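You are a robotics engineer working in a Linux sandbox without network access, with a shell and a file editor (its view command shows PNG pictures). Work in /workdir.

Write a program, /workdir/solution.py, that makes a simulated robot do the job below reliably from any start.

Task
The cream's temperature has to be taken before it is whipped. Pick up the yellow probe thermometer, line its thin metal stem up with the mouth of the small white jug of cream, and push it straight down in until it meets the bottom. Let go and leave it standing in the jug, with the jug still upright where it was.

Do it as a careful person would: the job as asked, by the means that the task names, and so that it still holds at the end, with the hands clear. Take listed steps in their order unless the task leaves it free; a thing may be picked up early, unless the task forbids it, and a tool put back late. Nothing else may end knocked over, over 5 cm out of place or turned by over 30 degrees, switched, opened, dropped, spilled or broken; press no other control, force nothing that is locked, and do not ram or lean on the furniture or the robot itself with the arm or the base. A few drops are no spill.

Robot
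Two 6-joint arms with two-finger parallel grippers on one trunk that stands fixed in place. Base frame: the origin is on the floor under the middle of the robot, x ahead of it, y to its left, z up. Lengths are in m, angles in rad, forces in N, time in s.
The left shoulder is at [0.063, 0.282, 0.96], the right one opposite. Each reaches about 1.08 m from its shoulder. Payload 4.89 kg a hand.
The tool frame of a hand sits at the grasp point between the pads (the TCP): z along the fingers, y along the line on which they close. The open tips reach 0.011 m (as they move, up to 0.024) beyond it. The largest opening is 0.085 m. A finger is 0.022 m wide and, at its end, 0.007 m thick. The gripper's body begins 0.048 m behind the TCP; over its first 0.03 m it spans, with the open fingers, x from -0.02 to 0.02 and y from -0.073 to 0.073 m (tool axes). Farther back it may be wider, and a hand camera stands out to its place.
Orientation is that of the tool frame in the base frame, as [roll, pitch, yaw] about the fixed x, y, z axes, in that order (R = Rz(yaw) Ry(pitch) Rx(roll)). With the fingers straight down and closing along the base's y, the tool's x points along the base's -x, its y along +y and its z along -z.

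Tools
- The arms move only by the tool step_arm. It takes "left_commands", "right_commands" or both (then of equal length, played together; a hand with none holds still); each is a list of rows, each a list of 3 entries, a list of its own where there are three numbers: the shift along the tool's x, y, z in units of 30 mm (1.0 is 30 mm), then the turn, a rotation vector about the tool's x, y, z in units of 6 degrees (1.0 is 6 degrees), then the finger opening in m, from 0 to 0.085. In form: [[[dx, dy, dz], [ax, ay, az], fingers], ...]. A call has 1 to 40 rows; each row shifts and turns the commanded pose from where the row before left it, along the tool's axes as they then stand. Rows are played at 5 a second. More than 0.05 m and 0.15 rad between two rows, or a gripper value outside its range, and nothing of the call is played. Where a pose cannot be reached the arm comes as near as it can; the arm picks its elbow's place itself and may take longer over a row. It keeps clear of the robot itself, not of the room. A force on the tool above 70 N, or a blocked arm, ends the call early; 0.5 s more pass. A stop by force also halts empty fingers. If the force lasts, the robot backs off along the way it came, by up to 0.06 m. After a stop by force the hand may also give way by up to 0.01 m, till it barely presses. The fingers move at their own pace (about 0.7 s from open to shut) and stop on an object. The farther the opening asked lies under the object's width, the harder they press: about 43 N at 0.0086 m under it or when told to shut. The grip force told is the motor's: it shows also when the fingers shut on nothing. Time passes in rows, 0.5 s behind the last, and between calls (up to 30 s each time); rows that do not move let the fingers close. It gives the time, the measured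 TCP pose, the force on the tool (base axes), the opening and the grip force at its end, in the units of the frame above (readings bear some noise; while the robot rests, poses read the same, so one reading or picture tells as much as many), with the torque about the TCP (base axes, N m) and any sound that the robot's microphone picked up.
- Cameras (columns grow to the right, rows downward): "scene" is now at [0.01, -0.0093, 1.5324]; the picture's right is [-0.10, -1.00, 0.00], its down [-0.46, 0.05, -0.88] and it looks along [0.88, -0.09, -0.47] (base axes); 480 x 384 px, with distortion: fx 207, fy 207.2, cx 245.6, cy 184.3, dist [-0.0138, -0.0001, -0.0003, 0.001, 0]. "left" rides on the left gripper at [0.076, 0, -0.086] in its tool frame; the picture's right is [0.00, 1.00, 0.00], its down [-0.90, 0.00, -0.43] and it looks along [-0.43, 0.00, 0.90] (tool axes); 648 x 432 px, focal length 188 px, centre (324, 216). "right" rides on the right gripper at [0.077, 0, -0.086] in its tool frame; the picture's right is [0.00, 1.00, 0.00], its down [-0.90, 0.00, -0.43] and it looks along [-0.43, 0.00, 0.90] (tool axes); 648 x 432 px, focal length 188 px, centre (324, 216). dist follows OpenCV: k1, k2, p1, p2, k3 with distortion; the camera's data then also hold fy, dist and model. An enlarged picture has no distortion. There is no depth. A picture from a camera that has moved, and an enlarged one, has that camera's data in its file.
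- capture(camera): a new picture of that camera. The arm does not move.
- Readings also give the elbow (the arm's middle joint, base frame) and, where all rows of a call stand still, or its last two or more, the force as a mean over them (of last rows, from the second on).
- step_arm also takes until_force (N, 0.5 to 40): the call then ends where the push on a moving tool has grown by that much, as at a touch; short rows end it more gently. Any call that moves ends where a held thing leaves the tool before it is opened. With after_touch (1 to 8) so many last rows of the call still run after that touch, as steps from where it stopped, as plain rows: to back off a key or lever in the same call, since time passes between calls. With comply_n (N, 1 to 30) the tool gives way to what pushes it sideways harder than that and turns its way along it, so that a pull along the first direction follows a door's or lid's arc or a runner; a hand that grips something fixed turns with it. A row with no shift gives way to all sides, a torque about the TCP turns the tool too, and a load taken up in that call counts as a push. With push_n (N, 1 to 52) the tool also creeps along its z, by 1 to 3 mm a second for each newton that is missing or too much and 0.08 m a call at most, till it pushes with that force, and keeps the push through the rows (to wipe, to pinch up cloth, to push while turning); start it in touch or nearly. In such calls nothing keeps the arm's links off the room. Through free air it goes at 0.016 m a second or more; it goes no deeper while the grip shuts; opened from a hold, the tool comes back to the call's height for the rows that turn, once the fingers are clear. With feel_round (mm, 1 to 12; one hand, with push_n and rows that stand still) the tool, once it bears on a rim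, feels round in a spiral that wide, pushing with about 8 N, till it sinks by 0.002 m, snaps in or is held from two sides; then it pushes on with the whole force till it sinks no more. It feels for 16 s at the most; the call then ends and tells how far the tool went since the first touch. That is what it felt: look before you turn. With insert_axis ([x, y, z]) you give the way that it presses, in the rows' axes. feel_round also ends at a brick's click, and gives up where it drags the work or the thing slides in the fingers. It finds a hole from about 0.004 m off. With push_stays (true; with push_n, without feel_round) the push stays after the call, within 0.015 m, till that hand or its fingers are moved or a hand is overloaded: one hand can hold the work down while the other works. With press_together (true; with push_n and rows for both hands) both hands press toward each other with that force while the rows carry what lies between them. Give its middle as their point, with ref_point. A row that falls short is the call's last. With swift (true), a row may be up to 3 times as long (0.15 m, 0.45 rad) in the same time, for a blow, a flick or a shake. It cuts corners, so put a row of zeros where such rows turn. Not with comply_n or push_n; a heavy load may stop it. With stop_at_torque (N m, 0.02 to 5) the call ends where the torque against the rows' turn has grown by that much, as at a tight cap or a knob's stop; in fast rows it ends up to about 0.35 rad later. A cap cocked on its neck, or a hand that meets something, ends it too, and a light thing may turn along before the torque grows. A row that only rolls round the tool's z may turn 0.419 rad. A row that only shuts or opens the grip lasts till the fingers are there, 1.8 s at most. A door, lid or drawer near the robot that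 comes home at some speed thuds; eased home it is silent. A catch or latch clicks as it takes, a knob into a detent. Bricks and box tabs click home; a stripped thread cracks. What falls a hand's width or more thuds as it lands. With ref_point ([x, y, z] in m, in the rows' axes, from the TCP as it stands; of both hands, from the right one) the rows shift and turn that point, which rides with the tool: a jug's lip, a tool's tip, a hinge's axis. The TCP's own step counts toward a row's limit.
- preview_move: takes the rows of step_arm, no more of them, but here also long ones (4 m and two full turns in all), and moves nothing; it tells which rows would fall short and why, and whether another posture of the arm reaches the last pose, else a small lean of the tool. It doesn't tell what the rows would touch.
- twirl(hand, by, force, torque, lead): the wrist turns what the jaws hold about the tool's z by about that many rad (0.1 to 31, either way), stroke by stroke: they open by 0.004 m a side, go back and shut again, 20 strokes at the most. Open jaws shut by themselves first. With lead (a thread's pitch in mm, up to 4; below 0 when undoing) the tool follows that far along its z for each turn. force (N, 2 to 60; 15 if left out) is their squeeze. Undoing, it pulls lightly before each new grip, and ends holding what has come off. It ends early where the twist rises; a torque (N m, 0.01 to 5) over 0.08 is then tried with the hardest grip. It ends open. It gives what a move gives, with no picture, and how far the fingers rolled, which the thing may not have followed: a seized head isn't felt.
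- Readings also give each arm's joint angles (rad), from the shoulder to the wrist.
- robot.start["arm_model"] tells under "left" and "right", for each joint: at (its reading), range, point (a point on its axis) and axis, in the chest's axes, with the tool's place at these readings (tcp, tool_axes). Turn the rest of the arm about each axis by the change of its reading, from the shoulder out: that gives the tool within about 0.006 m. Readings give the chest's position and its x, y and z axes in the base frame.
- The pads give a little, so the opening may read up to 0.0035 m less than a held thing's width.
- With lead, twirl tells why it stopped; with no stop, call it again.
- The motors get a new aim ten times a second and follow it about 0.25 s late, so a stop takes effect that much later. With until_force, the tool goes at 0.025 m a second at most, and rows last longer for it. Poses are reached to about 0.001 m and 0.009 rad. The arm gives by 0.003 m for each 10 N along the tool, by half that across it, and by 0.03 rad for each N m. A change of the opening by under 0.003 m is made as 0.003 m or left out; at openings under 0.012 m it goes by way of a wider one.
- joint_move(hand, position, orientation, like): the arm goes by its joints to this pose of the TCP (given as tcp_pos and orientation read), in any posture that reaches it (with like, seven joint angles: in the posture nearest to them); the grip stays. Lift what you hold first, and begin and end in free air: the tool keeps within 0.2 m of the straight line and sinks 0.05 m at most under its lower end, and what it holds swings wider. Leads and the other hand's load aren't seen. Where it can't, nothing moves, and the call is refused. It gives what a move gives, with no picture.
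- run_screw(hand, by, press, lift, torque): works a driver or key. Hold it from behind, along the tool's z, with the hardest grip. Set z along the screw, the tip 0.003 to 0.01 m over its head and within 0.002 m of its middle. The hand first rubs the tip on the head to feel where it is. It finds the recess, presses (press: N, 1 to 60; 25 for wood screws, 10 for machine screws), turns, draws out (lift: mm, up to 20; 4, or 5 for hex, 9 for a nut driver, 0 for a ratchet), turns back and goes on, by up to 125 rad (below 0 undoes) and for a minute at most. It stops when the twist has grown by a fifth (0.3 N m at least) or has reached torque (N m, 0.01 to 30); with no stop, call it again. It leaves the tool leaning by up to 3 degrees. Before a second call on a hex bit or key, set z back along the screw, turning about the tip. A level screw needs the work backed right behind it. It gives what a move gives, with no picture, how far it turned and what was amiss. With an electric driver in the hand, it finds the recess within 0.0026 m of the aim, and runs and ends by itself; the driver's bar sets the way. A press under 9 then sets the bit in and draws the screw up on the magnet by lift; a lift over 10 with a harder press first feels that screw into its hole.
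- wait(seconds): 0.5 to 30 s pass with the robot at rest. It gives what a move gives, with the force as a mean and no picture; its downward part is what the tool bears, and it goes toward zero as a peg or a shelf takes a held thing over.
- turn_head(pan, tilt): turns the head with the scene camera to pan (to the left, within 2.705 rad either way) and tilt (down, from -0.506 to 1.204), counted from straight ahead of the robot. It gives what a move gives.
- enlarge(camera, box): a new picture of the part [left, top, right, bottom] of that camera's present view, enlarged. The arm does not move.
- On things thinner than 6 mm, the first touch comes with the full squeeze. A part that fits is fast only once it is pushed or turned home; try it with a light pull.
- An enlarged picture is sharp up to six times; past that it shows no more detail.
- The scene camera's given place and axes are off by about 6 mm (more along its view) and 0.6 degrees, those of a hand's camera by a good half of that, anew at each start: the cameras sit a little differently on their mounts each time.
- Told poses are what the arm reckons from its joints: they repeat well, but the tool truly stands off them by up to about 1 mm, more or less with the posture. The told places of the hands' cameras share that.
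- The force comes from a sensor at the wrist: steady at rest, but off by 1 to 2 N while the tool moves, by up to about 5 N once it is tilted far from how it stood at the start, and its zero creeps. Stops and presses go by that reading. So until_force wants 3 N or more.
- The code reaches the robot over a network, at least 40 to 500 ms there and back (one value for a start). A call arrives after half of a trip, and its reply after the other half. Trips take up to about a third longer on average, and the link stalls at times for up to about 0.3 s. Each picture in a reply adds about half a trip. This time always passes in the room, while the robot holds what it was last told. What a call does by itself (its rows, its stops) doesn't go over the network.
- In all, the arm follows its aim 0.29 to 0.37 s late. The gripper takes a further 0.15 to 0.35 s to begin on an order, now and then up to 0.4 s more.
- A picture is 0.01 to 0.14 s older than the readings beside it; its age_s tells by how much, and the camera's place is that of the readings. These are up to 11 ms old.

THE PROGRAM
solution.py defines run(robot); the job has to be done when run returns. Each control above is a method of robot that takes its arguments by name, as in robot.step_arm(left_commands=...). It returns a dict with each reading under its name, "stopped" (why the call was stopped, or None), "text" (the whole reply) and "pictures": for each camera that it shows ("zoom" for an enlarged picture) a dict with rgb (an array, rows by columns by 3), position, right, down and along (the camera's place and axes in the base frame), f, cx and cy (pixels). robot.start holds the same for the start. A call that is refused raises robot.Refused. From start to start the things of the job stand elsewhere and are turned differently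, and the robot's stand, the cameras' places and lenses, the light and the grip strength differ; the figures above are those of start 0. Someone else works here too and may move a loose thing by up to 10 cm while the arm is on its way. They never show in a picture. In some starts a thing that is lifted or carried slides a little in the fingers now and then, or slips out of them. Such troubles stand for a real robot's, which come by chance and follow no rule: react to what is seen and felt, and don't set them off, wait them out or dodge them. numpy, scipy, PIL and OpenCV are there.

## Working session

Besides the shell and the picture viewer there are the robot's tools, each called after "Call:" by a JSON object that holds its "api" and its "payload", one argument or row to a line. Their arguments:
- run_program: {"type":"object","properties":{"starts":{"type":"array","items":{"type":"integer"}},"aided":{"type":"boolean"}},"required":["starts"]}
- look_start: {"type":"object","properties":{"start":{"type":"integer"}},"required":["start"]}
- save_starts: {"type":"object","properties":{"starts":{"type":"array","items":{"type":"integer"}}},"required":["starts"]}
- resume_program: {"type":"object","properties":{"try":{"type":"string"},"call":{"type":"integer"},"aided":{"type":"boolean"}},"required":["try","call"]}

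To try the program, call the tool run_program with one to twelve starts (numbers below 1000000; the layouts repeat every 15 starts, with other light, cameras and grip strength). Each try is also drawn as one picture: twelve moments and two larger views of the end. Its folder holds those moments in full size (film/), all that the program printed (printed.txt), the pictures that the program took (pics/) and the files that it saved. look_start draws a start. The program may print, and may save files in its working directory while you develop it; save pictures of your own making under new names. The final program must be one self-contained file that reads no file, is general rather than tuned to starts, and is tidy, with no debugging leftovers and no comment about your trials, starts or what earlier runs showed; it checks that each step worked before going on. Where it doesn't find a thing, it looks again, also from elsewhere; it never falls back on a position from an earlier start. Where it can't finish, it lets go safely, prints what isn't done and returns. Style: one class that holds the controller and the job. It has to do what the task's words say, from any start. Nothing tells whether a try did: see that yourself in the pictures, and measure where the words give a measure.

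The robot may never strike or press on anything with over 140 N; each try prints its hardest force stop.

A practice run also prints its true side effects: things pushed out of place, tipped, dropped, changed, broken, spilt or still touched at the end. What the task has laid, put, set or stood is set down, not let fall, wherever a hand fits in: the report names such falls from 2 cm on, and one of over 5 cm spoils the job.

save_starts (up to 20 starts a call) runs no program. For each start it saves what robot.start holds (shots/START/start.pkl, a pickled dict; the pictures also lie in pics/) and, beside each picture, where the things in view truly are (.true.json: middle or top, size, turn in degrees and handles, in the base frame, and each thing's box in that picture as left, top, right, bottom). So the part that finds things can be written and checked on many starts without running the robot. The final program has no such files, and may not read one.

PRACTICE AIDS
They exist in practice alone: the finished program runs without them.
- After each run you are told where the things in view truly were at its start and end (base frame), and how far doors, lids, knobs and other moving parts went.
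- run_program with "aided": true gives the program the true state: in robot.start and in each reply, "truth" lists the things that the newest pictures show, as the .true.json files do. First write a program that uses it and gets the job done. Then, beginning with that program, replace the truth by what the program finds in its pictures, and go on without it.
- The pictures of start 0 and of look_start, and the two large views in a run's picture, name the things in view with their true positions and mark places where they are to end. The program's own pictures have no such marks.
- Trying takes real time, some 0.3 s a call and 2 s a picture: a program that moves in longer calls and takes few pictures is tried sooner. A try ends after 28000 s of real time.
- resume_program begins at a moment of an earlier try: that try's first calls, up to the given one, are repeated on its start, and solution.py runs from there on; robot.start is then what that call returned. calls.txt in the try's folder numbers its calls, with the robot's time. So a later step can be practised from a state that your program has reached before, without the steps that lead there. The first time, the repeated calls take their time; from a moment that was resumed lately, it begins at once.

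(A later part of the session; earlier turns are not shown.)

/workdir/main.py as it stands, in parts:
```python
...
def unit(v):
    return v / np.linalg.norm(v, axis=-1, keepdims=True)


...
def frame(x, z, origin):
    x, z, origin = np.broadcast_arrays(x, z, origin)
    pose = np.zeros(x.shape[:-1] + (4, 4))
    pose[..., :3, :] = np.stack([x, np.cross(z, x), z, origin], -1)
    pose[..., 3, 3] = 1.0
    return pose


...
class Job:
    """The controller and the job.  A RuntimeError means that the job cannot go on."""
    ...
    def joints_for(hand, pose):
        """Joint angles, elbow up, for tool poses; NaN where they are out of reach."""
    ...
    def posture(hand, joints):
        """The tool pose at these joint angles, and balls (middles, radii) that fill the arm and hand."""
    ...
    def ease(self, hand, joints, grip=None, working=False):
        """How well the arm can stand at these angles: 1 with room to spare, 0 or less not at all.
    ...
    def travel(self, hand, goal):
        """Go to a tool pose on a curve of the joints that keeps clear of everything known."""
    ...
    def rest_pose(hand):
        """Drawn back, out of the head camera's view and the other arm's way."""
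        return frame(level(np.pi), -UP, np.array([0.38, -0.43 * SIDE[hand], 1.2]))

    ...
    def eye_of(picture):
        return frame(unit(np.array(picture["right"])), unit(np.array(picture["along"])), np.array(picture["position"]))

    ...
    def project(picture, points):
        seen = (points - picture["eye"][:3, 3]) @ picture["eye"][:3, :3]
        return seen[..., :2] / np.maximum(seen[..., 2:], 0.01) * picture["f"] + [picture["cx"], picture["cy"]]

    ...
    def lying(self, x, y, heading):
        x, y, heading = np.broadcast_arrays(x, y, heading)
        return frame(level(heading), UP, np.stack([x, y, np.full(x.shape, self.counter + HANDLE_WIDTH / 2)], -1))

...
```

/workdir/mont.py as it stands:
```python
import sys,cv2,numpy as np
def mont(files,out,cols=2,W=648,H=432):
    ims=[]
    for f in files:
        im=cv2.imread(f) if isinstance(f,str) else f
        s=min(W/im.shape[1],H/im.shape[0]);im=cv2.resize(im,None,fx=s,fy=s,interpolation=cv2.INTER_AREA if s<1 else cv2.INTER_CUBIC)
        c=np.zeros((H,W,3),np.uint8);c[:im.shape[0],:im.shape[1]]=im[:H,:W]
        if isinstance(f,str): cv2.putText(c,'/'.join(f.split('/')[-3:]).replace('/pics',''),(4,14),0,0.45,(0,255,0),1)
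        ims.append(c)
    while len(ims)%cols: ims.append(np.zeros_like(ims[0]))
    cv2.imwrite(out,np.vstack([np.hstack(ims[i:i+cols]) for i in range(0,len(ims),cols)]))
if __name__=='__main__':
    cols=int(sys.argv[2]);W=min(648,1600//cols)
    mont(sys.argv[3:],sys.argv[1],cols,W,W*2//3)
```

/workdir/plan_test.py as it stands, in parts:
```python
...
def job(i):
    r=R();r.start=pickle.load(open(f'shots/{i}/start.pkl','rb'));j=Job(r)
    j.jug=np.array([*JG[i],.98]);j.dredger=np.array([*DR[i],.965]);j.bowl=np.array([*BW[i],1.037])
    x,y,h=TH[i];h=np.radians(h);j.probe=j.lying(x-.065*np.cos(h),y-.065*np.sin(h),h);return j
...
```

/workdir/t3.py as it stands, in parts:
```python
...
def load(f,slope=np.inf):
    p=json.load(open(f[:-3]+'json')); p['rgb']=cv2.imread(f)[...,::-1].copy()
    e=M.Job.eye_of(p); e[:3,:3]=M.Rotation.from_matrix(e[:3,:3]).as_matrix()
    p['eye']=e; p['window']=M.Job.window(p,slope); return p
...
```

```bash
cd /workdir && ls runs/035_start30 runs/035_start30/pics runs/035_start30/film && cat runs/035_start30/calls.txt | cut -c1-200 | head -60 && cat runs/035_start30/log.txt | cut -c1-220 | head -70
```

```text
runs/035_start30:
calls.txt
film
film.png
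log.txt
pics
printed.txt
solution.py

runs/035_start30/film:
00_0s.png
01_20s.png
02_44s.png
03_67s.png
04_94s.png
05_118s.png
06_164s.png
07_201s.png
08_255s.png
09_312s.png
10_378s.png
11_432s.png

runs/035_start30/pics:
000_left.json
000_left.png
000_right.json
000_right.png
000_scene.json
000_scene.png
005_scene.json
005_scene.png
006_zoom.json
006_zoom.png
007_zoom.json
007_zoom.png
008_zoom.json
008_zoom.png
009_zoom.json
009_zoom.png
012_zoom.json
012_zoom.png
015_zoom.json
015_zoom.png
016_scene.json
016_scene.png
017_zoom.json
017_zoom.png
018_zoom.json
018_zoom.png
019_zoom.json
019_zoom.png
020_zoom.json
020_zoom.png
023_zoom.json
023_zoom.png
026_zoom.json
026_zoom.png
032_zoom.json
032_zoom.png
043_scene.json
043_scene.png
044_zoom.json
044_zoom.png
045_zoom.json
045_zoom.png
046_zoom.json
046_zoom.png
047_zoom.json
047_zoom.png
048_zoom.json
048_zoom.png
051_zoom.json
051_zoom.png
053_zoom.json
053_zoom.png
060_zoom.json
060_zoom.png
075_scene.json
075_scene.png
076_zoom.json
076_zoom.png
077_zoom.json
077_zoom.png
078_zoom.json
078_zoom.png
079_zoom.json
079_zoom.png
080_zoom.json
080_zoom.png
083_zoom.json
083_zoom.png
087_zoom.json
087_zoom.png
094_zoom.json
094_zoom.png
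096_zoom.json
096_zoom.png
097_zoom.json
097_zoom.png
099_zoom.json
099_zoom.png
100_zoom.json
100_zoom.png
101_zoom.json
101_zoom.png
104_zoom.json
104_zoom.png
105_zoom.json
105_zoom.png
106_zoom.json
106_zoom.png
108_zoom.json
108_zoom.png
109_zoom.json
109_zoom.png
110_zoom.json
110_zoom.png
114_zoom.json
114_zoom.png
115_zoom.json
115_zoom.png
116_zoom.json
116_zoom.png
127_scene.json
127_scene.png
128_zoom.json
128_zoom.png
129_zoom.json
129_zoom.png
130_zoom.json
130_zoom.png
131_zoom.json
131_zoom.png
132_zoom.json
132_zoom.png
134_zoom.json
134_zoom.png
137_zoom.json
137_zoom.png
140_zoom.json
140_zoom.png
148_scene.json
148_scene.png
149_zoom.json
149_zoom.png
150_zoom.json
150_zoom.png
151_zoom.json
151_zoom.png
152_zoom.json
152_zoom.png
153_zoom.json
153_zoom.png
155_zoom.json
155_zoom.png
158_zoom.json
158_zoom.png
161_zoom.json
161_zoom.png
163_zoom.json
163_zoom.png
164_zoom.json
164_zoom.png
168_zoom.json
168_zoom.png
169_zoom.json
169_zoom.png
171_zoom.json
171_zoom.png
172_zoom.json
172_zoom.png
173_zoom.json
173_zoom.png
175_zoom.json
175_zoom.png
176_zoom.json
176_zoom.png
177_zoom.json
177_zoom.png
181_zoom.json
181_zoom.png
182_zoom.json
182_zoom.png
183_zoom.json
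183_zoom.png
193_scene.json
193_scene.png
194_zoom.json
194_zoom.png
195_zoom.json
195_zoom.png
196_zoom.json
196_zoom.png
197_zoom.json
197_zoom.png
198_zoom.json
198_zoom.png
200_zoom.json
200_zoom.png
204_zoom.json
204_zoom.png
207_zoom.json
207_zoom.png
215_scene.json
215_scene.png
216_zoom.json
216_zoom.png
217_zoom.json
217_zoom.png
218_zoom.json
218_zoom.png
219_zoom.json
219_zoom.png
220_zoom.json
220_zoom.png
222_zoom.json
222_zoom.png
224_zoom.json
224_zoom.png
228_zoom.json
228_zoom.png
230_zoom.json
230_zoom.png
231_zoom.json
231_zoom.png
234_zoom.json
234_zoom.png
235_zoom.json
235_zoom.png
237_zoom.json
237_zoom.png
238_zoom.json
238_zoom.png
239_zoom.json
239_zoom.png
241_zoom.json
241_zoom.png
242_zoom.json
242_zoom.png
243_zoom.json
243_zoom.png
247_zoom.json
247_zoom.png
248_zoom.json
248_zoom.png
249_zoom.json
249_zoom.png
259_scene.json
259_scene.png
260_zoom.json
260_zoom.png
261_zoom.json
261_zoom.png
262_zoom.json
262_zoom.png
263_zoom.json
263_zoom.png
264_zoom.json
264_zoom.png
1 1.2 s turn_head
2 4.1 s step_arm
3 6.6 s step_arm
4 6.9 s capture
5 7.3 s enlarge
6 7.7 s enlarge
7 8.1 s enlarge
8 8.5 s enlarge
9 15.0 s step_arm
10 15.3 s enlarge
11 20.2 s step_arm
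12 20.5 s enlarge
13 21.0 s capture
14 21.4 s enlarge
15 21.8 s enlarge
16 22.2 s enlarge
17 22.6 s enlarge
18 29.6 s step_arm
19 29.8 s enlarge
20 37.1 s step_arm
21 37.4 s enlarge
22 38.7 s step_arm
23 41.8 s step_arm
24 44.3 s step_arm
25 45.6 s step_arm
26 45.9 s enlarge
27 48.4 s step_arm
28 51.5 s step_arm
29 53.5 s step_arm
30 55.8 s step_arm
31 57.7 s step_arm
32 60.2 s step_arm
33 66.6 s step_arm
34 66.8 s capture
35 67.3 s enlarge
36 67.7 s enlarge
37 68.1 s enlarge
38 68.5 s enlarge
39 69.9 s enlarge
40 76.2 s step_arm
41 76.5 s enlarge
42 80.5 s step_arm
43 80.8 s enlarge
44 82.1 s step_arm
45 85.3 s step_arm
46 87.7 s step_arm
47 89.0 s step_arm
48 89.3 s enlarge
49 91.7 s step_arm
50 93.9 s step_arm
51 97.1 s step_arm
52 98.6 s step_arm
53 103.4 s step_arm
54 105.3 s step_arm
55 107.2 s step_arm
56 109.1 s step_arm
57 111.6 s step_arm
58 117.8 s step_arm
59 118.0 s capture
60 118.4 s enlarge
#1 turn_head {'pan': 0.0, 'tilt': 0.58} TH [0.811, -0.224, 0.882] yaw -122.0 tilt 0 ft [0.87, 0.894] ; JUG [0.7, 0.273, 0.874]
#2 t=4.1 left 10 rows -> [0.3796 0.4301 1.1998] F[0.1 0.7 0.6] op 0.0851 
#3 t=6.6 right 8 rows -> [ 0.3794 -0.43    1.2007] F[-0.1  0.1  0.2] op 0.0851 
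> take_stock ()
  #4 capture {'camera': 'scene'} TH [0.811, -0.224, 0.882] yaw -122.0 tilt 0 ft [0.87, 0.894] ; JUG [0.7, 0.273, 0.874]
  #5 enlarge {'camera': 'scene', 'box': [115, 145, 221, 229]} TH [0.811, -0.224, 0.882] yaw -122.0 tilt 0 ft [0.87, 0.894] ; JUG [0.7, 0.273, 0.874]
  #6 enlarge {'camera': 'scene', 'box': [183, 145, 288, 229]} TH [0.811, -0.224, 0.882] yaw -122.0 tilt 0 ft [0.87, 0.894] ; JUG [0.7, 0.273, 0.874]
  #7 enlarge {'camera': 'scene', 'box': [254, 145, 359, 229]} TH [0.811, -0.224, 0.882] yaw -122.0 tilt 0 ft [0.87, 0.894] ; JUG [0.7, 0.273, 0.874]
  #8 enlarge {'camera': 'scene', 'box': [306, 144, 413, 230]} TH [0.811, -0.224, 0.882] yaw -122.0 tilt 0 ft [0.87, 0.894] ; JUG [0.7, 0.273, 0.874]
  < find_rim ((0.0430, 0.1100), [0.93 0.1  0.98]) = ([0.7087 0.2643 0.98  ], 0.7906)  
  < find_rim ((0.0340, 0.0950), [0.95  0.05  0.965]) = ([1.0545 0.0136 0.965 ], 0.9445)  
  < find_rim ((0.1150, 0.1670), [ 0.9   -0.45   1.037]) = ([ 0.839  -0.5039  1.037 ], 0.6578)  
  < find_lying  = (P[0.8464 -0.1781 0.8820|x 0.541 0.841 0.000|z 0.00 0.00 1.00], 0.9427)  
  < find_lying  = (P[0.8475 -0.1781 0.8820|x 0.543 0.840 0.000|z 0.00 0.00 1.00], 0.9908)  
  < find_lying  = (P[0.8469 -0.1760 0.8820|x 0.533 0.846 0.000|z 0.00 0.00 1.00], 0.9440)  
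  < find_lying  = (P[0.8468 -0.1760 0.8820|x 0.534 0.846 0.000|z 0.00 0.00 1.00], 0.9498)  
  < find_lying  = (P[0.8453 -0.1779 0.8820|x 0.547 0.837 0.000|z 0.00 0.00 1.00], 0.9680)  
  < find_lying  = (P[0.8453 -0.1779 0.8820|x 0.546 0.838 0.000|z 0.00 0.00 1.00], 0.9695)  
  < stem_sign  = -0.5385  
  > measure_jug ()
    #9 t=15.0 left 19 rows -> [0.7474 0.2551 1.1204] F[-0.1  0.1  0.2] op 0.0851 
    < travel (left, P[0.7476 0.2550 1.1200|x -0.972 0.233 -0.000|z 0.00 -0.00 -1.00]) = True  
    #10 enlarge {'camera': 'left', 'box': [81, 0, 515, 289]} TH [0.811, -0.224, 0.882] yaw -122.0 tilt 0 ft [0.87, 0.894] ; JUG [0.7, 0.273, 0.874]
    < find_rim ((0.0430, 0.1100), [0.7087 0.2643 0.98  ]) = ([0.7034 0.2663 0.98  ], 0.6349)  
    #11 t=20.2 left 17 rows -> [0.3808 0.4307 1.2004] F[0.  0.8 0. ] op 0.0851 
    < travel (left, P[0.3800 0.4300 1.2000|x -1.000 0.000 0.000|z -0.00 -0.00 -1.00]) = True  
    #12 enlarge {'camera': 'scene', 'box': [131, 171, 225, 246]} TH [0.811, -0.224, 0.882] yaw -122.0 tilt 0 ft [0.87, 0.894] ; JUG [0.7, 0.273, 0.874]
    < find_rim ((0.0430, 0.1100), [0.7034 0.2663 0.98  ]) = ([0.7075 0.2643 0.98  ], 0.7987)  
  < measure_jug  = None (0.9s) 
  #13 capture {'camera': 'scene'} TH [0.811, -0.224, 0.882] yaw -122.0 tilt 0 ft [0.87, 0.894] ; JUG [0.7, 0.273, 0.874]
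  #14 enlarge {'camera': 'scene', 'box': [116, 144, 221, 229]} TH [0.811, -0.224, 0.882] yaw -122.0 tilt 0 ft [0.87, 0.894] ; JUG [0.7, 0.273, 0.874]
  #15 enlarge {'camera': 'scene', 'box': [183, 144, 289, 229]} TH [0.811, -0.224, 0.882] yaw -122.0 tilt 0 ft [0.87, 0.894] ; JUG [0.7, 0.273, 0.874]
  #16 enlarge {'camera': 'scene', 'box': [255, 144, 360, 229]} TH [0.811, -0.224, 0.882] yaw -122.0 tilt 0 ft [0.87, 0.894] ; JUG [0.7, 0.273, 0.874]
  #17 enlarge {'camera': 'scene', 'box': [307, 144, 414, 230]} TH [0.811, -0.224, 0.882] yaw -122.0 tilt 0 ft [0.87, 0.894] ; JUG [0.7, 0.273, 0.874]
  < find_rim ((0.0340, 0.0950), [0.95  0.05  0.965]) = ([1.049  0.0173 0.965 ], 0.9595)  
  < find_rim ((0.1150, 0.1670), [ 0.9   -0.45   1.037]) = ([ 0.8306 -0.4957  1.037 ], 0.6721)  
  < find_lying  = (P[0.8422 -0.1742 0.8820|x 0.540 0.842 0.000|z 0.00 0.00 1.00], 0.9437)  
  < find_lying  = (P[0.8431 -0.1742 0.8820|x 0.539 0.842 0.000|z 0.00 0.00 1.00], 0.9884)  
  < find_lying  = (P[0.8426 -0.1717 0.8820|x 0.530 0.848 0.000|z 0.00 0.00 1.00], 0.9487)  
  < find_lying  = (P[0.8425 -0.1717 0.8820|x 0.530 0.848 0.000|z 0.00 0.00 1.00], 0.9516)  
  < find_lying  = (P[0.8407 -0.1744 0.8820|x 0.542 0.841 0.000|z 0.00 0.00 1.00], 0.9629)  
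  < find_lying  = (P[0.8407 -0.1743 0.8820|x 0.540 0.841 0.000|z 0.00 0.00 1.00], 0.9646)  
  < stem_sign  = -0.5788  
  > measure_probe ()
    #18 t=29.6 right 23 rows -> [ 0.8453 -0.1732  1.0276] F[-0.7 -0.3 -0.1] op 0.0851 
    < travel (right, P[0.8454 -0.1735 1.0276|x -0.922 -0.289 -0.259|z 0.25 0.08 -0.97]) = True  
    #19 enlarge {'camera': 'right', 'box': [32, 0, 615, 388]} TH [0.811, -0.224, 0.882] yaw -122.0 tilt 0 ft [0.87, 0.894] ; JUG [0.7, 0.273, 0.874]
    < find_lying  = (P[0.8455 -0.1683 0.8820|x 0.494 0.870 0.000|z 0.00 0.00 1.00], 0.8543)  
    < find_lying  = (P[0.8462 -0.1680 0.8820|x 0.519 0.855 0.000|z 0.00 0.00 1.00], 0.9107)  
    < find_lying  = (P[0.8481 -0.1671 0.8820|x 0.528 0.849 0.000|z 0.00 0.00 1.00], 0.9040)  
    < stem_sign  = -1.2325  
    < find_rim ((0.0340, 0.0950), [1.049  0.0173 0.965 ]) = ([1.0521 0.0284 0.965 ], 0.4903)  
  < measure_probe  = None  
< take_stock  = False (3.8s) 
> drag_clear ()
  #20 t=37.1 right 29 rows -> [ 0.7882 -0.2637  0.9644] F[-1.   0.  -0.3] op 0.0553 
  < travel (right, P[0.7880 -0.2639 0.9652|x 0.501 0.826 0.259|z 0.13 0.22 -0.97]) = True  
  #21 enlarge {'camera': 'right', 'box': [108, 0, 538, 286]} TH [0.811, -0.224, 0.882] yaw -122.0 tilt 0 ft [0.87, 0.894] ; JUG [0.7, 0.273, 0.874]
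  < find_lying  = (P[0.8471 -0.1662 0.8820|x 0.529 0.848 0.000|z 0.00 0.00 1.00], 0.8933)  
  < find_lying  = (P[0.8469 -0.1668 0.8820|x 0.526 0.851 0.000|z 0.00 0.00 1.00], 0.9115)  
  < find_lying  = (P[0.8461 -0.1676 0.8820|x 0.526 0.851 0.000|z 0.00 0.00 1.00], 0.9904)  
  < stem_sign  = -1.3783  
  #22 t=38.7 right 1 rows -> [ 0.7879 -0.2614  0.9558] F[-1.2  0.2 -0.2] op 0.0553 
  #23 t=41.8 right 10 rows -> [ 0.7964 -0.2485  0.9032] F[-1.2  0.  -0.2] op 0.0553 
  #24 t=44.3 right 11 rows -> [ 0.7964 -0.2478  0.8923] F[-1.4 -0.3  0.7] op 0.0553 STOP stopped in row 9 (right hand): the force on the tool changed by as much as was asked; the 
  #25 t=45.6 right 2 rows -> [ 0.7967 -0.248   0.8972] F[-0.8 -0.4 -0.7] op 0.0553 
  < feel_counter  = True  
  #26 enlarge {'camera': 'right', 'box': [54, 0, 591, 357]} TH [0.811, -0.224, 0.882] yaw -122.0 tilt 0 ft [0.87, 0.894] ; JUG [0.7, 0.273, 0.874]
  #27 t=48.4 right 3 rows -> [ 0.7967 -0.2479  0.897 ] F[-0.9 -0.2 -0.5] op 0.0038 
  #28 t=51.5 right 11 rows -> [ 0.8315 -0.212   0.8979] F[-1.4 -0.1 -0.8] op 0.0038 
```

```bash
cd /workdir && cat exp_paths.py && cat dbg.py && cat plan_test.py && cat cover.py
```

```text
# ---- experiment: force rarely used paths
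class Exp(Job):
    dragged=False; redo=2; faked=False
    def plan_grasp(self):
        if not self.dragged:
            self.dragged=True
            return None
        return super().plan_grasp()
    def put_in_jug(self):
        if not self.faked:
            self.faked=True
            self.jug=self.jug+np.array([0.04,-0.06,0])
        return super().put_in_jug()
    def rest_on_rim(self,heading):
        ok=super().rest_on_rim(heading)
        if self.redo:
            self.redo-=1; self.left_standing=None
        return ok
def run(robot):
    r=_Robot(robot)
    try:
        Exp(r).run()
    finally:
        open('log.txt','w').write('\n'.join(_LOG)+'\n')
        print('calls',r.n,'picks',sum('> pick_up' in l for l in _LOG),'drags',sum('> drag_clear' in l for l in _LOG),'lays',sum('> lay_down' in l for l in _LOG),'pushes',sum('> push_in' in l for l in _LOG),'lifts',sum('> lift_out' in l for l in _LOG))


# ======== DEBUG (development only)
import functools, time as _time
np.set_printoptions(precision=4, suppress=True, linewidth=200)
_depth=[0]
_LOG=[]
_print=print
def _dprint(*a): _LOG.append(' '.join(str(x) for x in a))
def _fmt(v):
    if isinstance(v,np.ndarray):
        if v.shape==(4,4):
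            return 'P[%.4f %.4f %.4f|x %.3f %.3f %.3f|z %.2f %.2f %.2f]'%(*v[:3,3],*v[:3,0],*v[:3,2])
        if v.size<8: return str(v)
        return 'arr%s'%(v.shape,)
    if isinstance(v,dict): return 'pic'
    if isinstance(v,(tuple,list)): return '('+', '.join(_fmt(x) for x in v[:6])+')'
    if isinstance(v,(float,np.floating)): return '%.4f'%v
    if callable(v): return 'fn'
    return str(v)
def _truth(rep):
    t=rep.get('truth') if isinstance(rep,dict) else None
    if not t: return ''
    t=t['things'] if isinstance(t,dict) else t
    out=[]
    for th in t:
        if th['name']=='probe thermometer':
            out.append('TH %s yaw %s tilt %s ft %s'%(th['centre'],th.get('yaw'),th.get('tilt'),th.get('foot_top_z')))
        if th['name']=='cream jug':
            out.append('JUG %s'%(th['top'],))
    return ' ; '.join(out)
class _Robot:
    def __init__(s,r): s._r=r; s.n=0; s.start=r.start; s.Refused=r.Refused
    def __getattr__(s,name):
        f=getattr(s._r,name)
        def g(**k):
            s.n+=1
            rep=f(**k); s.last=rep
            pad='  '*_depth[0]
            if name=='step_arm':
                h='left' if 'left_commands' in k else 'right'
                _dprint(pad+'#%d t=%.1f %s %d rows -> %s F%s op %.4f %s'%(s.n,rep['time'],h,len(k[h+'_commands']),np.array(rep[h+'_tcp_pos']),np.round(rep[h+'_contact_force'],1),rep[h+'_opening'],('STOP '+str(rep['stopped'])[:90]) if rep['stopped'] else ''), *[l[:120] for l in rep['text'].split('\n') if 'sound' in l.lower() or 'short' in l.lower()])
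            else:
                _dprint(pad+'#%d %s %s %s'%(s.n,name,k,_truth(rep)))
            return rep
        return g
def _wrap(name):
    f=getattr(Job,name)
    @functools.wraps(f)
    def g(self,*a,**k):
        big=name in _BIG
        if big: _dprint('  '*_depth[0]+'> '+name,_fmt(a)); _depth[0]+=1
        t=_time.process_time()
        try: r=f(self,*a,**k)
        finally:
            if big: _depth[0]-=1
        dt=_time.process_time()-t
        _dprint('  '*_depth[0]+'< '+name,'' if big else _fmt([x for x in a if not isinstance(x,dict)][:2]) if name in _ARGS else '','=',_fmt(r),('(%.1fs)'%dt if dt>0.7 else ''),('grip '+_fmt(self.grip)) if name in('check_grip','measure_grip') else '')
        return r
    setattr(Job,name,g)
_BIG=[n for n in 'take_stock measure_jug measure_probe pick_up drag_clear lay_down line_up push_in rest_on_rim lift_out set_down'.split() if hasattr(Job,n)]
_ARGS=['find_rim','travel']
for _n in _BIG+[n for n in 'find_rim find_lying find_leaning stem_sign seen_grip check_grip measure_grip feel_counter plan_grasp travel plan_lean'.split() if hasattr(Job,n)]: _wrap(_n)
_DUMPS=[]
_fr=Job.find_rim
def _find_rim(self,picture,shape,middle,reach,**k):
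    if self.holder and picture['eye'][0,3]>0.3:
        rep=self.robot.last
        _DUMPS.append((picture,self.tool(self.holder)@self.grip,self.jug.copy(),rep.get('truth')))
    return _fr(self,picture,shape,middle,reach,**k)
Job.find_rim=_find_rim
def run(robot):
    r=_Robot(robot)
    try:
        Job(r).run()
    finally:
        import pickle; pickle.dump(_DUMPS,open('dumps.pkl','wb'))
        open('log.txt','w').write('\n'.join(_LOG)+'\n')
        print('calls',r.n,'picks',sum('> pick_up' in l for l in _LOG),'drags',sum('> drag_clear' in l for l in _LOG),'lays',sum('> lay_down' in l for l in _LOG),'pushes',sum('> push_in' in l for l in _LOG))
import pickle,json,glob,time,sys,numpy as np
import main as S
from main import *
np.set_printoptions(precision=3,suppress=True,linewidth=200)
TH=[(.811,-.224,-122),(.902,.005,175),(.761,-.113,-125),(.755,-.072,-86),(.857,.043,108),(.945,-.091,-63),(.935,-.229,-57),(.79,.155,-115),(.788,.184,132),(.857,-.195,-40),(.772,-.211,-14),(.837,-.09,-144),(.851,-.276,158),(.864,-.105,-14),(.84,-.276,17)]
JG=[(.7,.273),(.801,.14),(.704,.249),(.865,.125),(.799,.291),(.741,-.009),(.786,.258),(.966,.21),(.958,.396),(.773,.039),(.867,.072),(1.013,.143),(.86,.163),(1.04,.272),(1.091,.298)]
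DR=[(1.05,.027),(1.092,-.164),(.908,-.15),(1.1,-.105),(.99,.07),(1.1,-.18),(1.09,-.03),(1.05,.018),(1.03,-.05),(1.05,-.143),(1.045,-.232),(1.043,-.17),(1.043,-.29),(1.052,.002),(1.098,-.067)]
BW=[(.843,-.493),(.893,-.493),(.793,-.543),(.893,-.543),(.793,-.493),(.893,-.443),(.893,-.493),(.843,-.443),(.893,-.443),(.843,-.443),(.843,-.493),(.843,-.443),(.843,-.493),(.843,-.493),(.893,-.493)]
class R: pass
def job(i):
    r=R();r.start=pickle.load(open(f'shots/{i}/start.pkl','rb'));j=Job(r)
    j.jug=np.array([*JG[i],.98]);j.dredger=np.array([*DR[i],.965]);j.bowl=np.array([*BW[i],1.037])
    x,y,h=TH[i];h=np.radians(h);j.probe=j.lying(x-.065*np.cos(h),y-.065*np.sin(h),h);return j
def desc(g):
    t=np.linalg.inv(g);return 'tilt %.0f along %.3f way %d'%(np.degrees(np.arcsin(t[0,2])),t[0,3],np.sign(t[0,0]))
if __name__=='__main__':
  for i in range(15):
    j=job(i);t=time.time()
    try:
        h,g,d=j.plan_grasp();s=f'{h} {desc(g)} ease {j.grasp_ease(h,j.probe,g):.2f}'
        if not d:
            m,p=j.plan_lay_down(h,g,j.final_grips());j.probe=p;s+=f' RELAY {m:.2f} at {p[:2,3]} {np.degrees(np.arctan2(p[1,0],p[0,0])):.0f} -> '
            h,g,d=j.plan_grasp();s+=f'{h} {desc(g)} {d}'
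        m,hd,tw=j.plan_push(h,g);s+=f' push {m:.2f} {np.degrees(hd):.0f} {np.degrees(tw-hd):.0f}'
    except RuntimeError as e: s=str(e)
    print(i,s,round(time.time()-t,1))
from plan_test import *
import sys
from multiprocessing import Pool
MODE=sys.argv[1]
def one(a):
    i,k=a;rng=np.random.default_rng(i*100+k);j=job(i)
    for _ in range(200):
        x,y,h=TH[i];d=rng.uniform(.04,.1);an=rng.uniform(0,6.283);h=np.radians(h+rng.uniform(-15,15));x+=d*np.cos(an);y+=d*np.sin(an)
        j.probe=j.lying(x-.065*np.cos(h),y-.065*np.sin(h),h)
        if MODE=='any': h=rng.uniform(0,6.283);j.probe=j.lying(rng.uniform(.7,1.02),rng.uniform(-.36,.42),h)
        sp=carry(j.probe,j.spine())
        cols=[[*j.jug[:2],.045,1],[*j.dredger[:2],.034,1],[*j.bowl[:2],.125,1]]
        if j.clearance(sp,0.012,cols).min()>0.005 and j.probe[0,3]>0.68: break
    t=time.time();p0=j.probe;s=''
    try:
        for _ in range(3):
            plan=j.plan_grasp()
            if plan is None:
                hd,g,by=j.plan_drag();j.probe=shifted(j.probe,by);s+='drag '
            else:
                hd,g,d=plan;s+='direct' if d else 'roll%.0f'%abs(np.degrees(np.arcsin(g[2,1]/np.hypot(g[2,1],g[1,1]))));break
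        else: s+='FAIL'
    except RuntimeError as e: s+='FAIL'
    return i,s,p0[:2,3].round(3),round(np.degrees(h)),(p0[:2,3]-j.jug[:2]).round(2),round(time.time()-t,1)
if __name__=='__main__':
    res=Pool(2).map(one,[(i,k) for i in range(15) for k in range(int(sys.argv[2]))])
    import collections
    print(collections.Counter(r[1] for r in res),max(r[-1] for r in res))
    for r in res:
        if 'FAIL' in r[1]: print(r)
```

```bash
cd /workdir && python3 - <<'E'
from PIL import Image
import glob
fs=['runs/035_start30/pics/%03d_zoom.png'%i for i in (9,20,47,79,131)]
for f in fs: print(f,Image.open(f).size)
E
python3 mont.py m.png 3 runs/035_start30/pics/009_zoom.png runs/035_start30/pics/020_zoom.png runs/035_start30/pics/047_zoom.png runs/035_start30/pics/079_zoom.png runs/035_start30/pics/131_zoom.png runs/035_start30/pics/263_zoom.png; cat runs/035_start30/printed.txt; python3 - <<'E'
import json,glob
for i in range(15):
    t=json.load(open(f'/workdir/shots/{i}/pics/000_scene.true.json'))
    t=t['things'] if isinstance(t,dict) else t
    for th in t:
        if 'whi' in th['name'] or 'bowl' in th['name']:
            print(i,{k:v for k,v in th.items() if k!='box'})
E
```

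```text
runs/035_start30/pics/009_zoom.png (480, 384)
runs/035_start30/pics/020_zoom.png (480, 384)
runs/035_start30/pics/047_zoom.png (480, 384)
runs/035_start30/pics/079_zoom.png (480, 384)
runs/035_start30/pics/131_zoom.png (480, 384)
Done: the thermometer stands on the bottom of the jug, resting against its rim.
calls 229 picks 6 drags 1 lays 1 pushes 3 lifts 2
0 {'name': 'cream whipper whisk', 'centre': [0.801, -0.478, 1.192], 'moves': 'turns', 'axis': [0.77, -0.28, 0.57], 'pivot': [0.869, -0.503, 1.243], 'now': 0.0, 'shut_open': [0.0, 360.0]}
0 {'name': 'whipper bowl', 'centre': [0.843, -0.493, 0.969], 'size': [0.23, 0.23, 0.135], 'yaw': -90.0, 'tilt': 0, 'foot_top_z': [0.902, 1.037]}
1 {'name': 'whipper bowl', 'centre': [0.893, -0.493, 0.969], 'size': [0.23, 0.23, 0.135], 'yaw': -90.0, 'tilt': 0, 'foot_top_z': [0.902, 1.037]}
2 {'name': 'cream whipper whisk', 'centre': [0.751, -0.528, 1.192], 'moves': 'turns', 'axis': [0.77, -0.28, 0.57], 'pivot': [0.819, -0.553, 1.243], 'now': 0.0, 'shut_open': [0.0, 360.0]}
6 {'name': 'cream whipper whisk', 'centre': [0.851, -0.478, 1.192], 'moves': 'turns', 'axis': [0.77, -0.28, 0.57], 'pivot': [0.919, -0.503, 1.243], 'now': 0.0, 'shut_open': [0.0, 360.0]}
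9 {'name': 'cream whipper whisk', 'centre': [0.801, -0.428, 1.192], 'moves': 'turns', 'axis': [0.77, -0.28, 0.57], 'pivot': [0.869, -0.453, 1.243], 'now': 0.0, 'shut_open': [0.0, 360.0]}
9 {'name': 'whipper bowl', 'centre': [0.843, -0.443, 0.969], 'size': [0.23, 0.23, 0.135], 'yaw': -90.0, 'tilt': 0, 'foot_top_z': [0.902, 1.037]}
10 {'name': 'cream whipper whisk', 'centre': [0.801, -0.478, 1.192], 'moves': 'turns', 'axis': [0.77, -0.28, 0.57], 'pivot': [0.869, -0.503, 1.243], 'now': 0.0, 'shut_open': [0.0, 360.0]}
10 {'name': 'whipper bowl', 'centre': [0.843, -0.493, 0.969], 'size': [0.23, 0.23, 0.135], 'yaw': -90.0, 'tilt': 0, 'foot_top_z': [0.902, 1.037]}
10 {'name': 'cream whipper', 'centre': [0.895, -0.512, 0.987], 'size': [0.21, 0.33, 0.235], 'yaw': -110.0, 'tilt': 0, 'foot_top_z': [0.87, 1.105]}
10 {'name': 'cream whipper head', 'centre': [0.972, -0.54, 1.239], 'handles': [[0.875, -0.505, 1.39]], 'moves': 'turns', 'axis': [0.34, 0.94, 0.0], 'pivot': [1.012, -0.555, 1.13], 'now': 55.0, 'shut_open': [0.0, 55.0]}
11 {'name': 'cream whipper whisk', 'centre': [0.801, -0.428, 1.192], 'moves': 'turns', 'axis': [0.77, -0.28, 0.57], 'pivot': [0.869, -0.452, 1.243], 'now': 0.0, 'shut_open': [0.0, 360.0]}
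12 {'name': 'whipper bowl', 'centre': [0.843, -0.493, 0.969], 'size': [0.23, 0.23, 0.135], 'yaw': -90.0, 'tilt': 0, 'foot_top_z': [0.902, 1.037]}
13 {'name': 'cream whipper whisk', 'centre': [0.801, -0.478, 1.192], 'moves': 'turns', 'axis': [0.77, -0.28, 0.57], 'pivot': [0.869, -0.502, 1.243], 'now': 0.0, 'shut_open': [0.0, 360.0]}
14 {'name': 'cream whipper whisk', 'centre': [0.851, -0.478, 1.192], 'moves': 'turns', 'axis': [0.77, -0.28, 0.57], 'pivot': [0.919, -0.503, 1.243], 'now': 0.0, 'shut_open': [0.0, 360.0]}
14 {'name': 'whipper bowl', 'centre': [0.893, -0.493, 0.969], 'size': [0.23, 0.23, 0.135], 'yaw': -90.0, 'tilt': 0, 'foot_top_z': [0.902, 1.037]}
14 {'name': 'cream whipper', 'centre': [0.945, -0.512, 0.987], 'size': [0.21, 0.33, 0.235], 'yaw': -110.0, 'tilt': 0, 'foot_top_z': [0.87, 1.105]}
```

View /workdir/m.png

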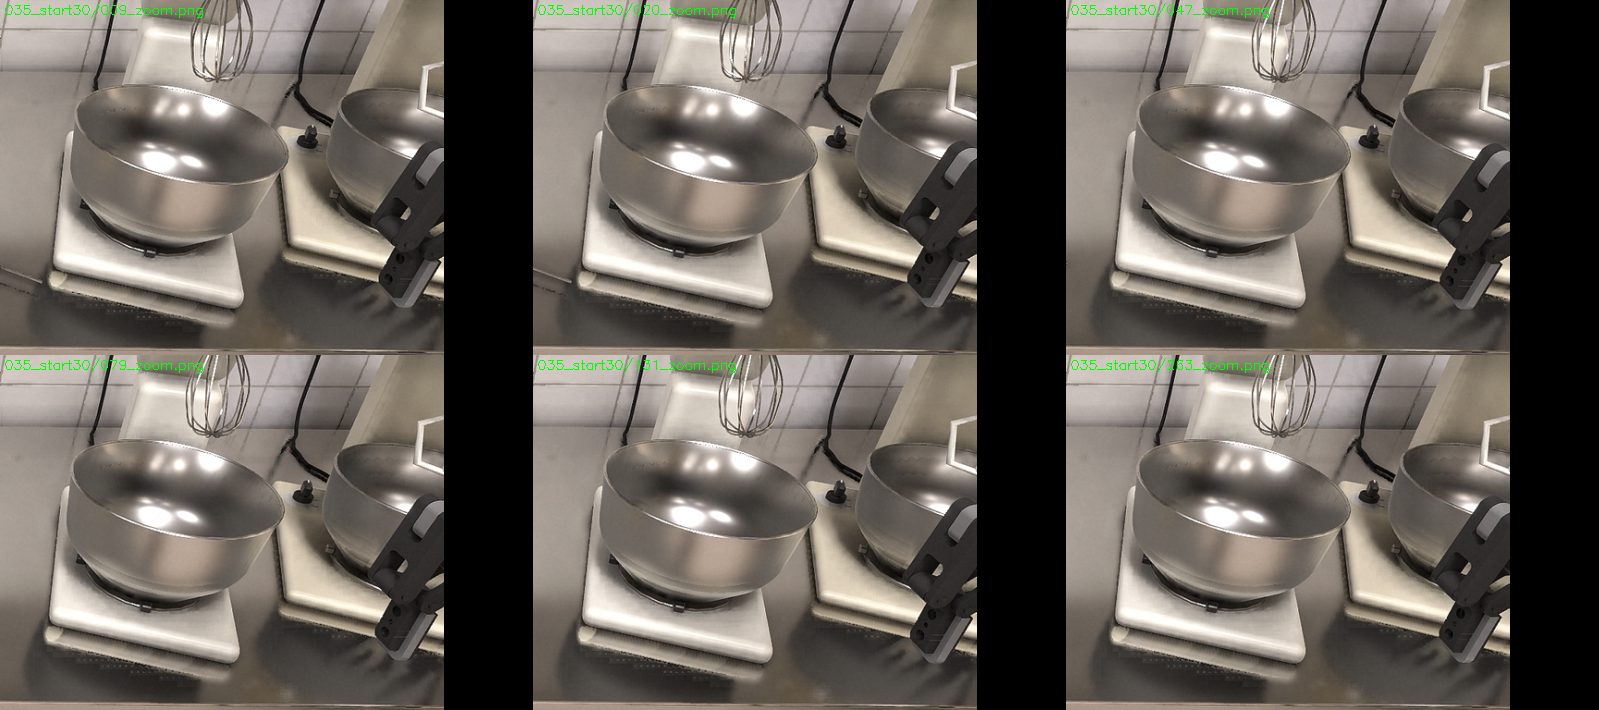

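```bash
cd /workdir && cat > whisk.py <<'E'
import json,numpy as np,cv2
from plan_test import *
piv=np.array([0.869,-0.503,1.243]);ax=unit(np.array([0.77,-0.28,0.57]))
for f in ('runs/035_start30/pics/020_zoom','runs/035_start30/pics/016_scene'):
    d=json.load(open(f+'.json'));print(d)
    pic=dict(d);pic['eye']=Job.eye_of(d)
    for k,alt in (('f','fx'),):
        if k not in pic: pic[k]=pic[alt]
    for s in np.arange(0.06,0.2,0.02): print(round(s,2),piv-s*ax,Job.project(pic,piv-s*ax))
E
python3 whisk.py; python3 - <<'E'
from PIL import Image
im=Image.open('/workdir/runs/035_start30/film/02_44s.png');print(im.size)
E
```

```text
{'position': [0.008, 0.0001, 1.5237], 'right': [0.0006, -1.0, 0.0], 'down': [-0.5454, -0.0004, -0.8382], 'along': [0.8382, 0.0005, -0.5454], 'f': 876.2, 'cx': -271.9, 'cy': 179.7, 'age_s': 0.093}
0.06 [ 0.823 -0.486  1.209] [227.269  -5.072]
0.08 [ 0.807 -0.481  1.197] [225.405  12.059]
0.1 [ 0.792 -0.475  1.186] [223.513  29.463]
0.12 [ 0.776 -0.469  1.174] [221.589  47.146]
0.14 [ 0.761 -0.464  1.163] [219.635  65.115]
0.16 [ 0.746 -0.458  1.152] [217.648  83.378]
0.18 [ 0.73  -0.453  1.14 ] [215.629 101.941]
0.2 [ 0.715 -0.447  1.129] [213.577 120.813]
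{'position': [0.008, 0.0001, 1.5237], 'right': [0.0006, -1.0, 0.0], 'down': [-0.5454, -0.0003, -0.8382], 'along': [0.8382, 0.0005, -0.5454], 'f': 198.0, 'cx': 245.6, 'cy': 184.3, 'fy': 198.3, 'dist': [-0.0138, -0.0001, -0.0003, 0.001, 0], 'model': 'radial', 'age_s': 0.111}
0.06 [ 0.823 -0.486  1.209] [358.4   142.546]
0.08 [ 0.807 -0.481  1.197] [357.979 146.417]
0.1 [ 0.792 -0.475  1.186] [357.551 150.35 ]
0.12 [ 0.776 -0.469  1.174] [357.117 154.346]
0.14 [ 0.761 -0.464  1.163] [356.675 158.407]
0.16 [ 0.746 -0.458  1.152] [356.226 162.534]
0.18 [ 0.73  -0.453  1.14 ] [355.77  166.728]
0.2 [ 0.715 -0.447  1.129] [355.306 170.993]
(640, 400)
```

View /workdir/runs/035_start30/film/02_44s.png

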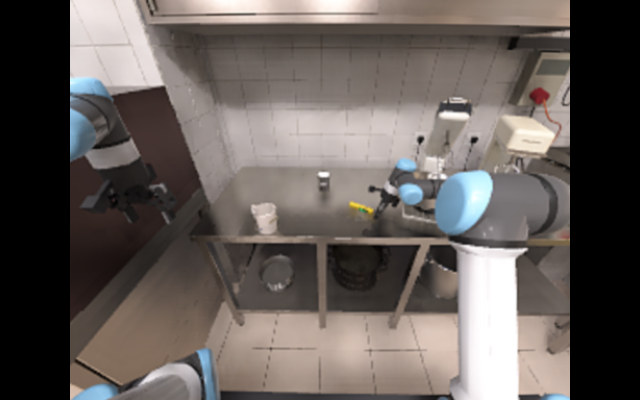

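```bash
cd /workdir && sed -n 70,90p runs/035_start30/log.txt | cut -c1-200; cat > whisk2.py <<'E'
from plan_test import *
j=job(0);j.bowl=np.array([0.8306,-0.4957,1.037]);j.jug=np.array([0.7034,0.2663,0.98]);j.dredger=np.array([1.049,0.0173,0.965])
j.probe=j.lying(0.8462,-0.168,np.arctan2(-0.855,-0.519))
piv=np.array([0.869,-0.503,1.243]);ax=unit(np.array([0.77,-0.28,0.57]))
W=[(piv-s*ax,r) for s,r in ((0.04,0.015),(0.08,0.027),(0.1,0.033),(0.125,0.035))]
def gap(q):
    t,m,r=j.posture('right',q)
    g=np.min([np.linalg.norm(m-c,axis=-1)-r-rr for c,rr in W],0)
    return g.min(-1),g.argmin(-1),m
def P(p,x,z):
    z=unit(np.array(z,float));x=np.array(x,float);return frame(unit(x-(x@z)*z),z,np.array(p))
for name,p in (('look',P([0.8454,-0.1735,1.0276],[-.922,-.289,-.259],[.25,.08,-.97])),
  ('pre',P([0.788,-0.2639,0.9652],[.501,.826,.259],[.13,.22,-.97])),
  ('grasp',P([0.7967,-0.248,0.8923],[.501,.826,.259],[.13,.22,-.97])),
  ('drag',P([0.8315,-0.212,0.8979],[.501,.826,.259],[.13,.22,-.97])),
  ('back',P([0.8224,-0.2274,0.966],[.501,.826,.259],[.13,.22,-.97]))):
    q=j.joints_for('right',p);g,k,m=gap(q);print(name,q,'ease',j.ease('right',q,working=True),'gap',g,k,m[k])
# travels
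class Stop(Exception):pass
def sim(a,b):
    j.tool=lambda h:a
    out={}
    def play(h,poses,**o):
        q=j.joints_for(h,poses);g,k,m=gap(q);i=g.argmin();print('  min gap %.3f at %d/%d ball %d'%(g[i],i,len(g),k[i]),m[i,k[i]],'ease',j.ease(h,q).min());return True
    j.play=play;j.travel('right',b)
look=P([0.8454,-0.1735,1.0276],[-.922,-.289,-.259],[.25,.08,-.97]);pre=P([0.788,-0.2639,0.9652],[.501,.826,.259],[.13,.22,-.97]);back=P([0.8224,-0.2274,0.966],[.501,.826,.259],[.13,.22,-.97])
for _ in range(3):
    sim(j.rest_pose('right'),look);sim(look,pre);sim(back,j.rest_pose('right'));print()
E
python3 whisk2.py
```

```text
  #28 t=51.5 right 11 rows -> [ 0.8315 -0.212   0.8979] F[-1.4 -0.1 -0.8] op 0.0038 
  #29 t=53.5 right 3 rows -> [ 0.8316 -0.2122  0.898 ] F[-1.2 -0.1 -1. ] op 0.0280 
  #30 t=55.8 right 3 rows -> [ 0.8315 -0.2122  0.898 ] F[-1.1 -0.5 -0.9] op 0.0339 
  #31 t=57.7 right 3 rows -> [ 0.8316 -0.2122  0.898 ] F[-1.2 -0.3 -0.8] op 0.0549 
  #32 t=60.2 right 8 rows -> [ 0.8217 -0.2268  0.9665] F[-0.8 -0.1 -0.8] op 0.0549 
< drag_clear  = None  
> take_stock ()
  #33 t=66.6 right 26 rows -> [ 0.3803 -0.4306  1.1985] F[0.4 0.1 0.2] op 0.0847 
  < travel (right, P[0.3800 -0.4300 1.2000|x -1.000 0.000 0.000|z -0.00 -0.00 -1.00]) = True  
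  #34 capture {'camera': 'scene'} TH [0.846, -0.189, 0.882] yaw -122.0 tilt 0 ft [0.87, 0.894] ; JUG [0.7, 0.273, 0.874]
  #35 enlarge {'camera': 'scene', 'box': [116, 144, 221, 229]} TH [0.846, -0.189, 0.882] yaw -122.0 tilt 0 ft [0.87, 0.894] ; JUG [0.7, 0.273, 0.874]
  #36 enlarge {'camera': 'scene', 'box': [183, 144, 289, 229]} TH [0.846, -0.189, 0.882] yaw -122.0 tilt 0 ft [0.87, 0.894] ; JUG [0.7, 0.273, 0.874]
  #37 enlarge {'camera': 'scene', 'box': [255, 144, 360, 229]} TH [0.846, -0.189, 0.882] yaw -122.0 tilt 0 ft [0.87, 0.894] ; JUG [0.7, 0.273, 0.874]
  #38 enlarge {'camera': 'scene', 'box': [307, 144, 414, 230]} TH [0.846, -0.189, 0.882] yaw -122.0 tilt 0 ft [0.87, 0.894] ; JUG [0.7, 0.273, 0.874]
  < find_rim ((0.0340, 0.0950), [0.95  0.05  0.965]) = ([1.0486 0.0173 0.965 ], 0.9597) (0.7s) 
  < find_rim ((0.1150, 0.1670), [ 0.9   -0.45   1.037]) = ([ 0.8306 -0.4957  1.037 ], 0.6800)  
  < find_lying  = (P[0.8778 -0.1391 0.8820|x 0.544 0.839 0.000|z 0.00 0.00 1.00], 0.9562)  
  < find_lying  = (P[0.8782 -0.1395 0.8820|x 0.547 0.837 0.000|z 0.00 0.00 1.00], 0.9851)  
  < find_lying  = (P[0.8774 -0.1372 0.8820|x 0.537 0.843 0.000|z 0.00 0.00 1.00], 0.9456)  
  < find_lying  = (P[0.8773 -0.1373 0.8820|x 0.538 0.843 0.000|z 0.00 0.00 1.00], 0.9519)  
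  < find_lying  = (P[0.8758 -0.1395 0.8820|x 0.550 0.835 0.000|z 0.00 0.00 1.00], 0.9617)  
look [ 0.126  0.669  1.049  1.979  1.523 -0.171] ease 1.0 gap 0.06913847343904293 4 [ 0.708 -0.35   1.235]
pre [-0.045  0.555  1.366  2.044  1.344  2.085] ease 0.9690318698789293 gap 0.042917972617794356 4 [ 0.651 -0.458  1.187]
grasp [-0.021  0.651  1.41   2.189  1.347  2.109] ease 0.8013925989612344 gap 0.04608833036806238 4 [ 0.663 -0.445  1.114]
drag [0.028 0.738 1.244 2.121 1.354 2.159] ease 0.2943676318431346 gap 0.021646682791696473 4 [ 0.705 -0.414  1.118]
back [0.008 0.65  1.21  1.995 1.351 2.138] ease 0.37306138243841297 gap 0.010575259798993611 4 [ 0.693 -0.427  1.187]
  min gap 0.059 at 13/23 ball 19 [ 0.722 -0.367  1.183] ease 1.0
  min gap 0.043 at 28/29 ball 4 [ 0.651 -0.458  1.187] ease 0.9690318698789293
  min gap 0.015 at 0/26 ball 4 [ 0.689 -0.43   1.193] ease 0.4273894045152368

  min gap 0.059 at 13/23 ball 19 [ 0.722 -0.367  1.183] ease 1.0
  min gap 0.043 at 27/29 ball 4 [ 0.651 -0.455  1.189] ease 0.9690318698789293
  min gap 0.014 at 0/26 ball 4 [ 0.689 -0.431  1.192] ease 0.4250757797336882

  min gap 0.059 at 13/23 ball 19 [ 0.722 -0.367  1.183] ease 1.0
  min gap 0.043 at 28/29 ball 4 [ 0.651 -0.458  1.187] ease 0.9690318698789293
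  min gap 0.015 at 0/26 ball 4 [ 0.689 -0.43   1.193] ease 0.42977227264639234
```

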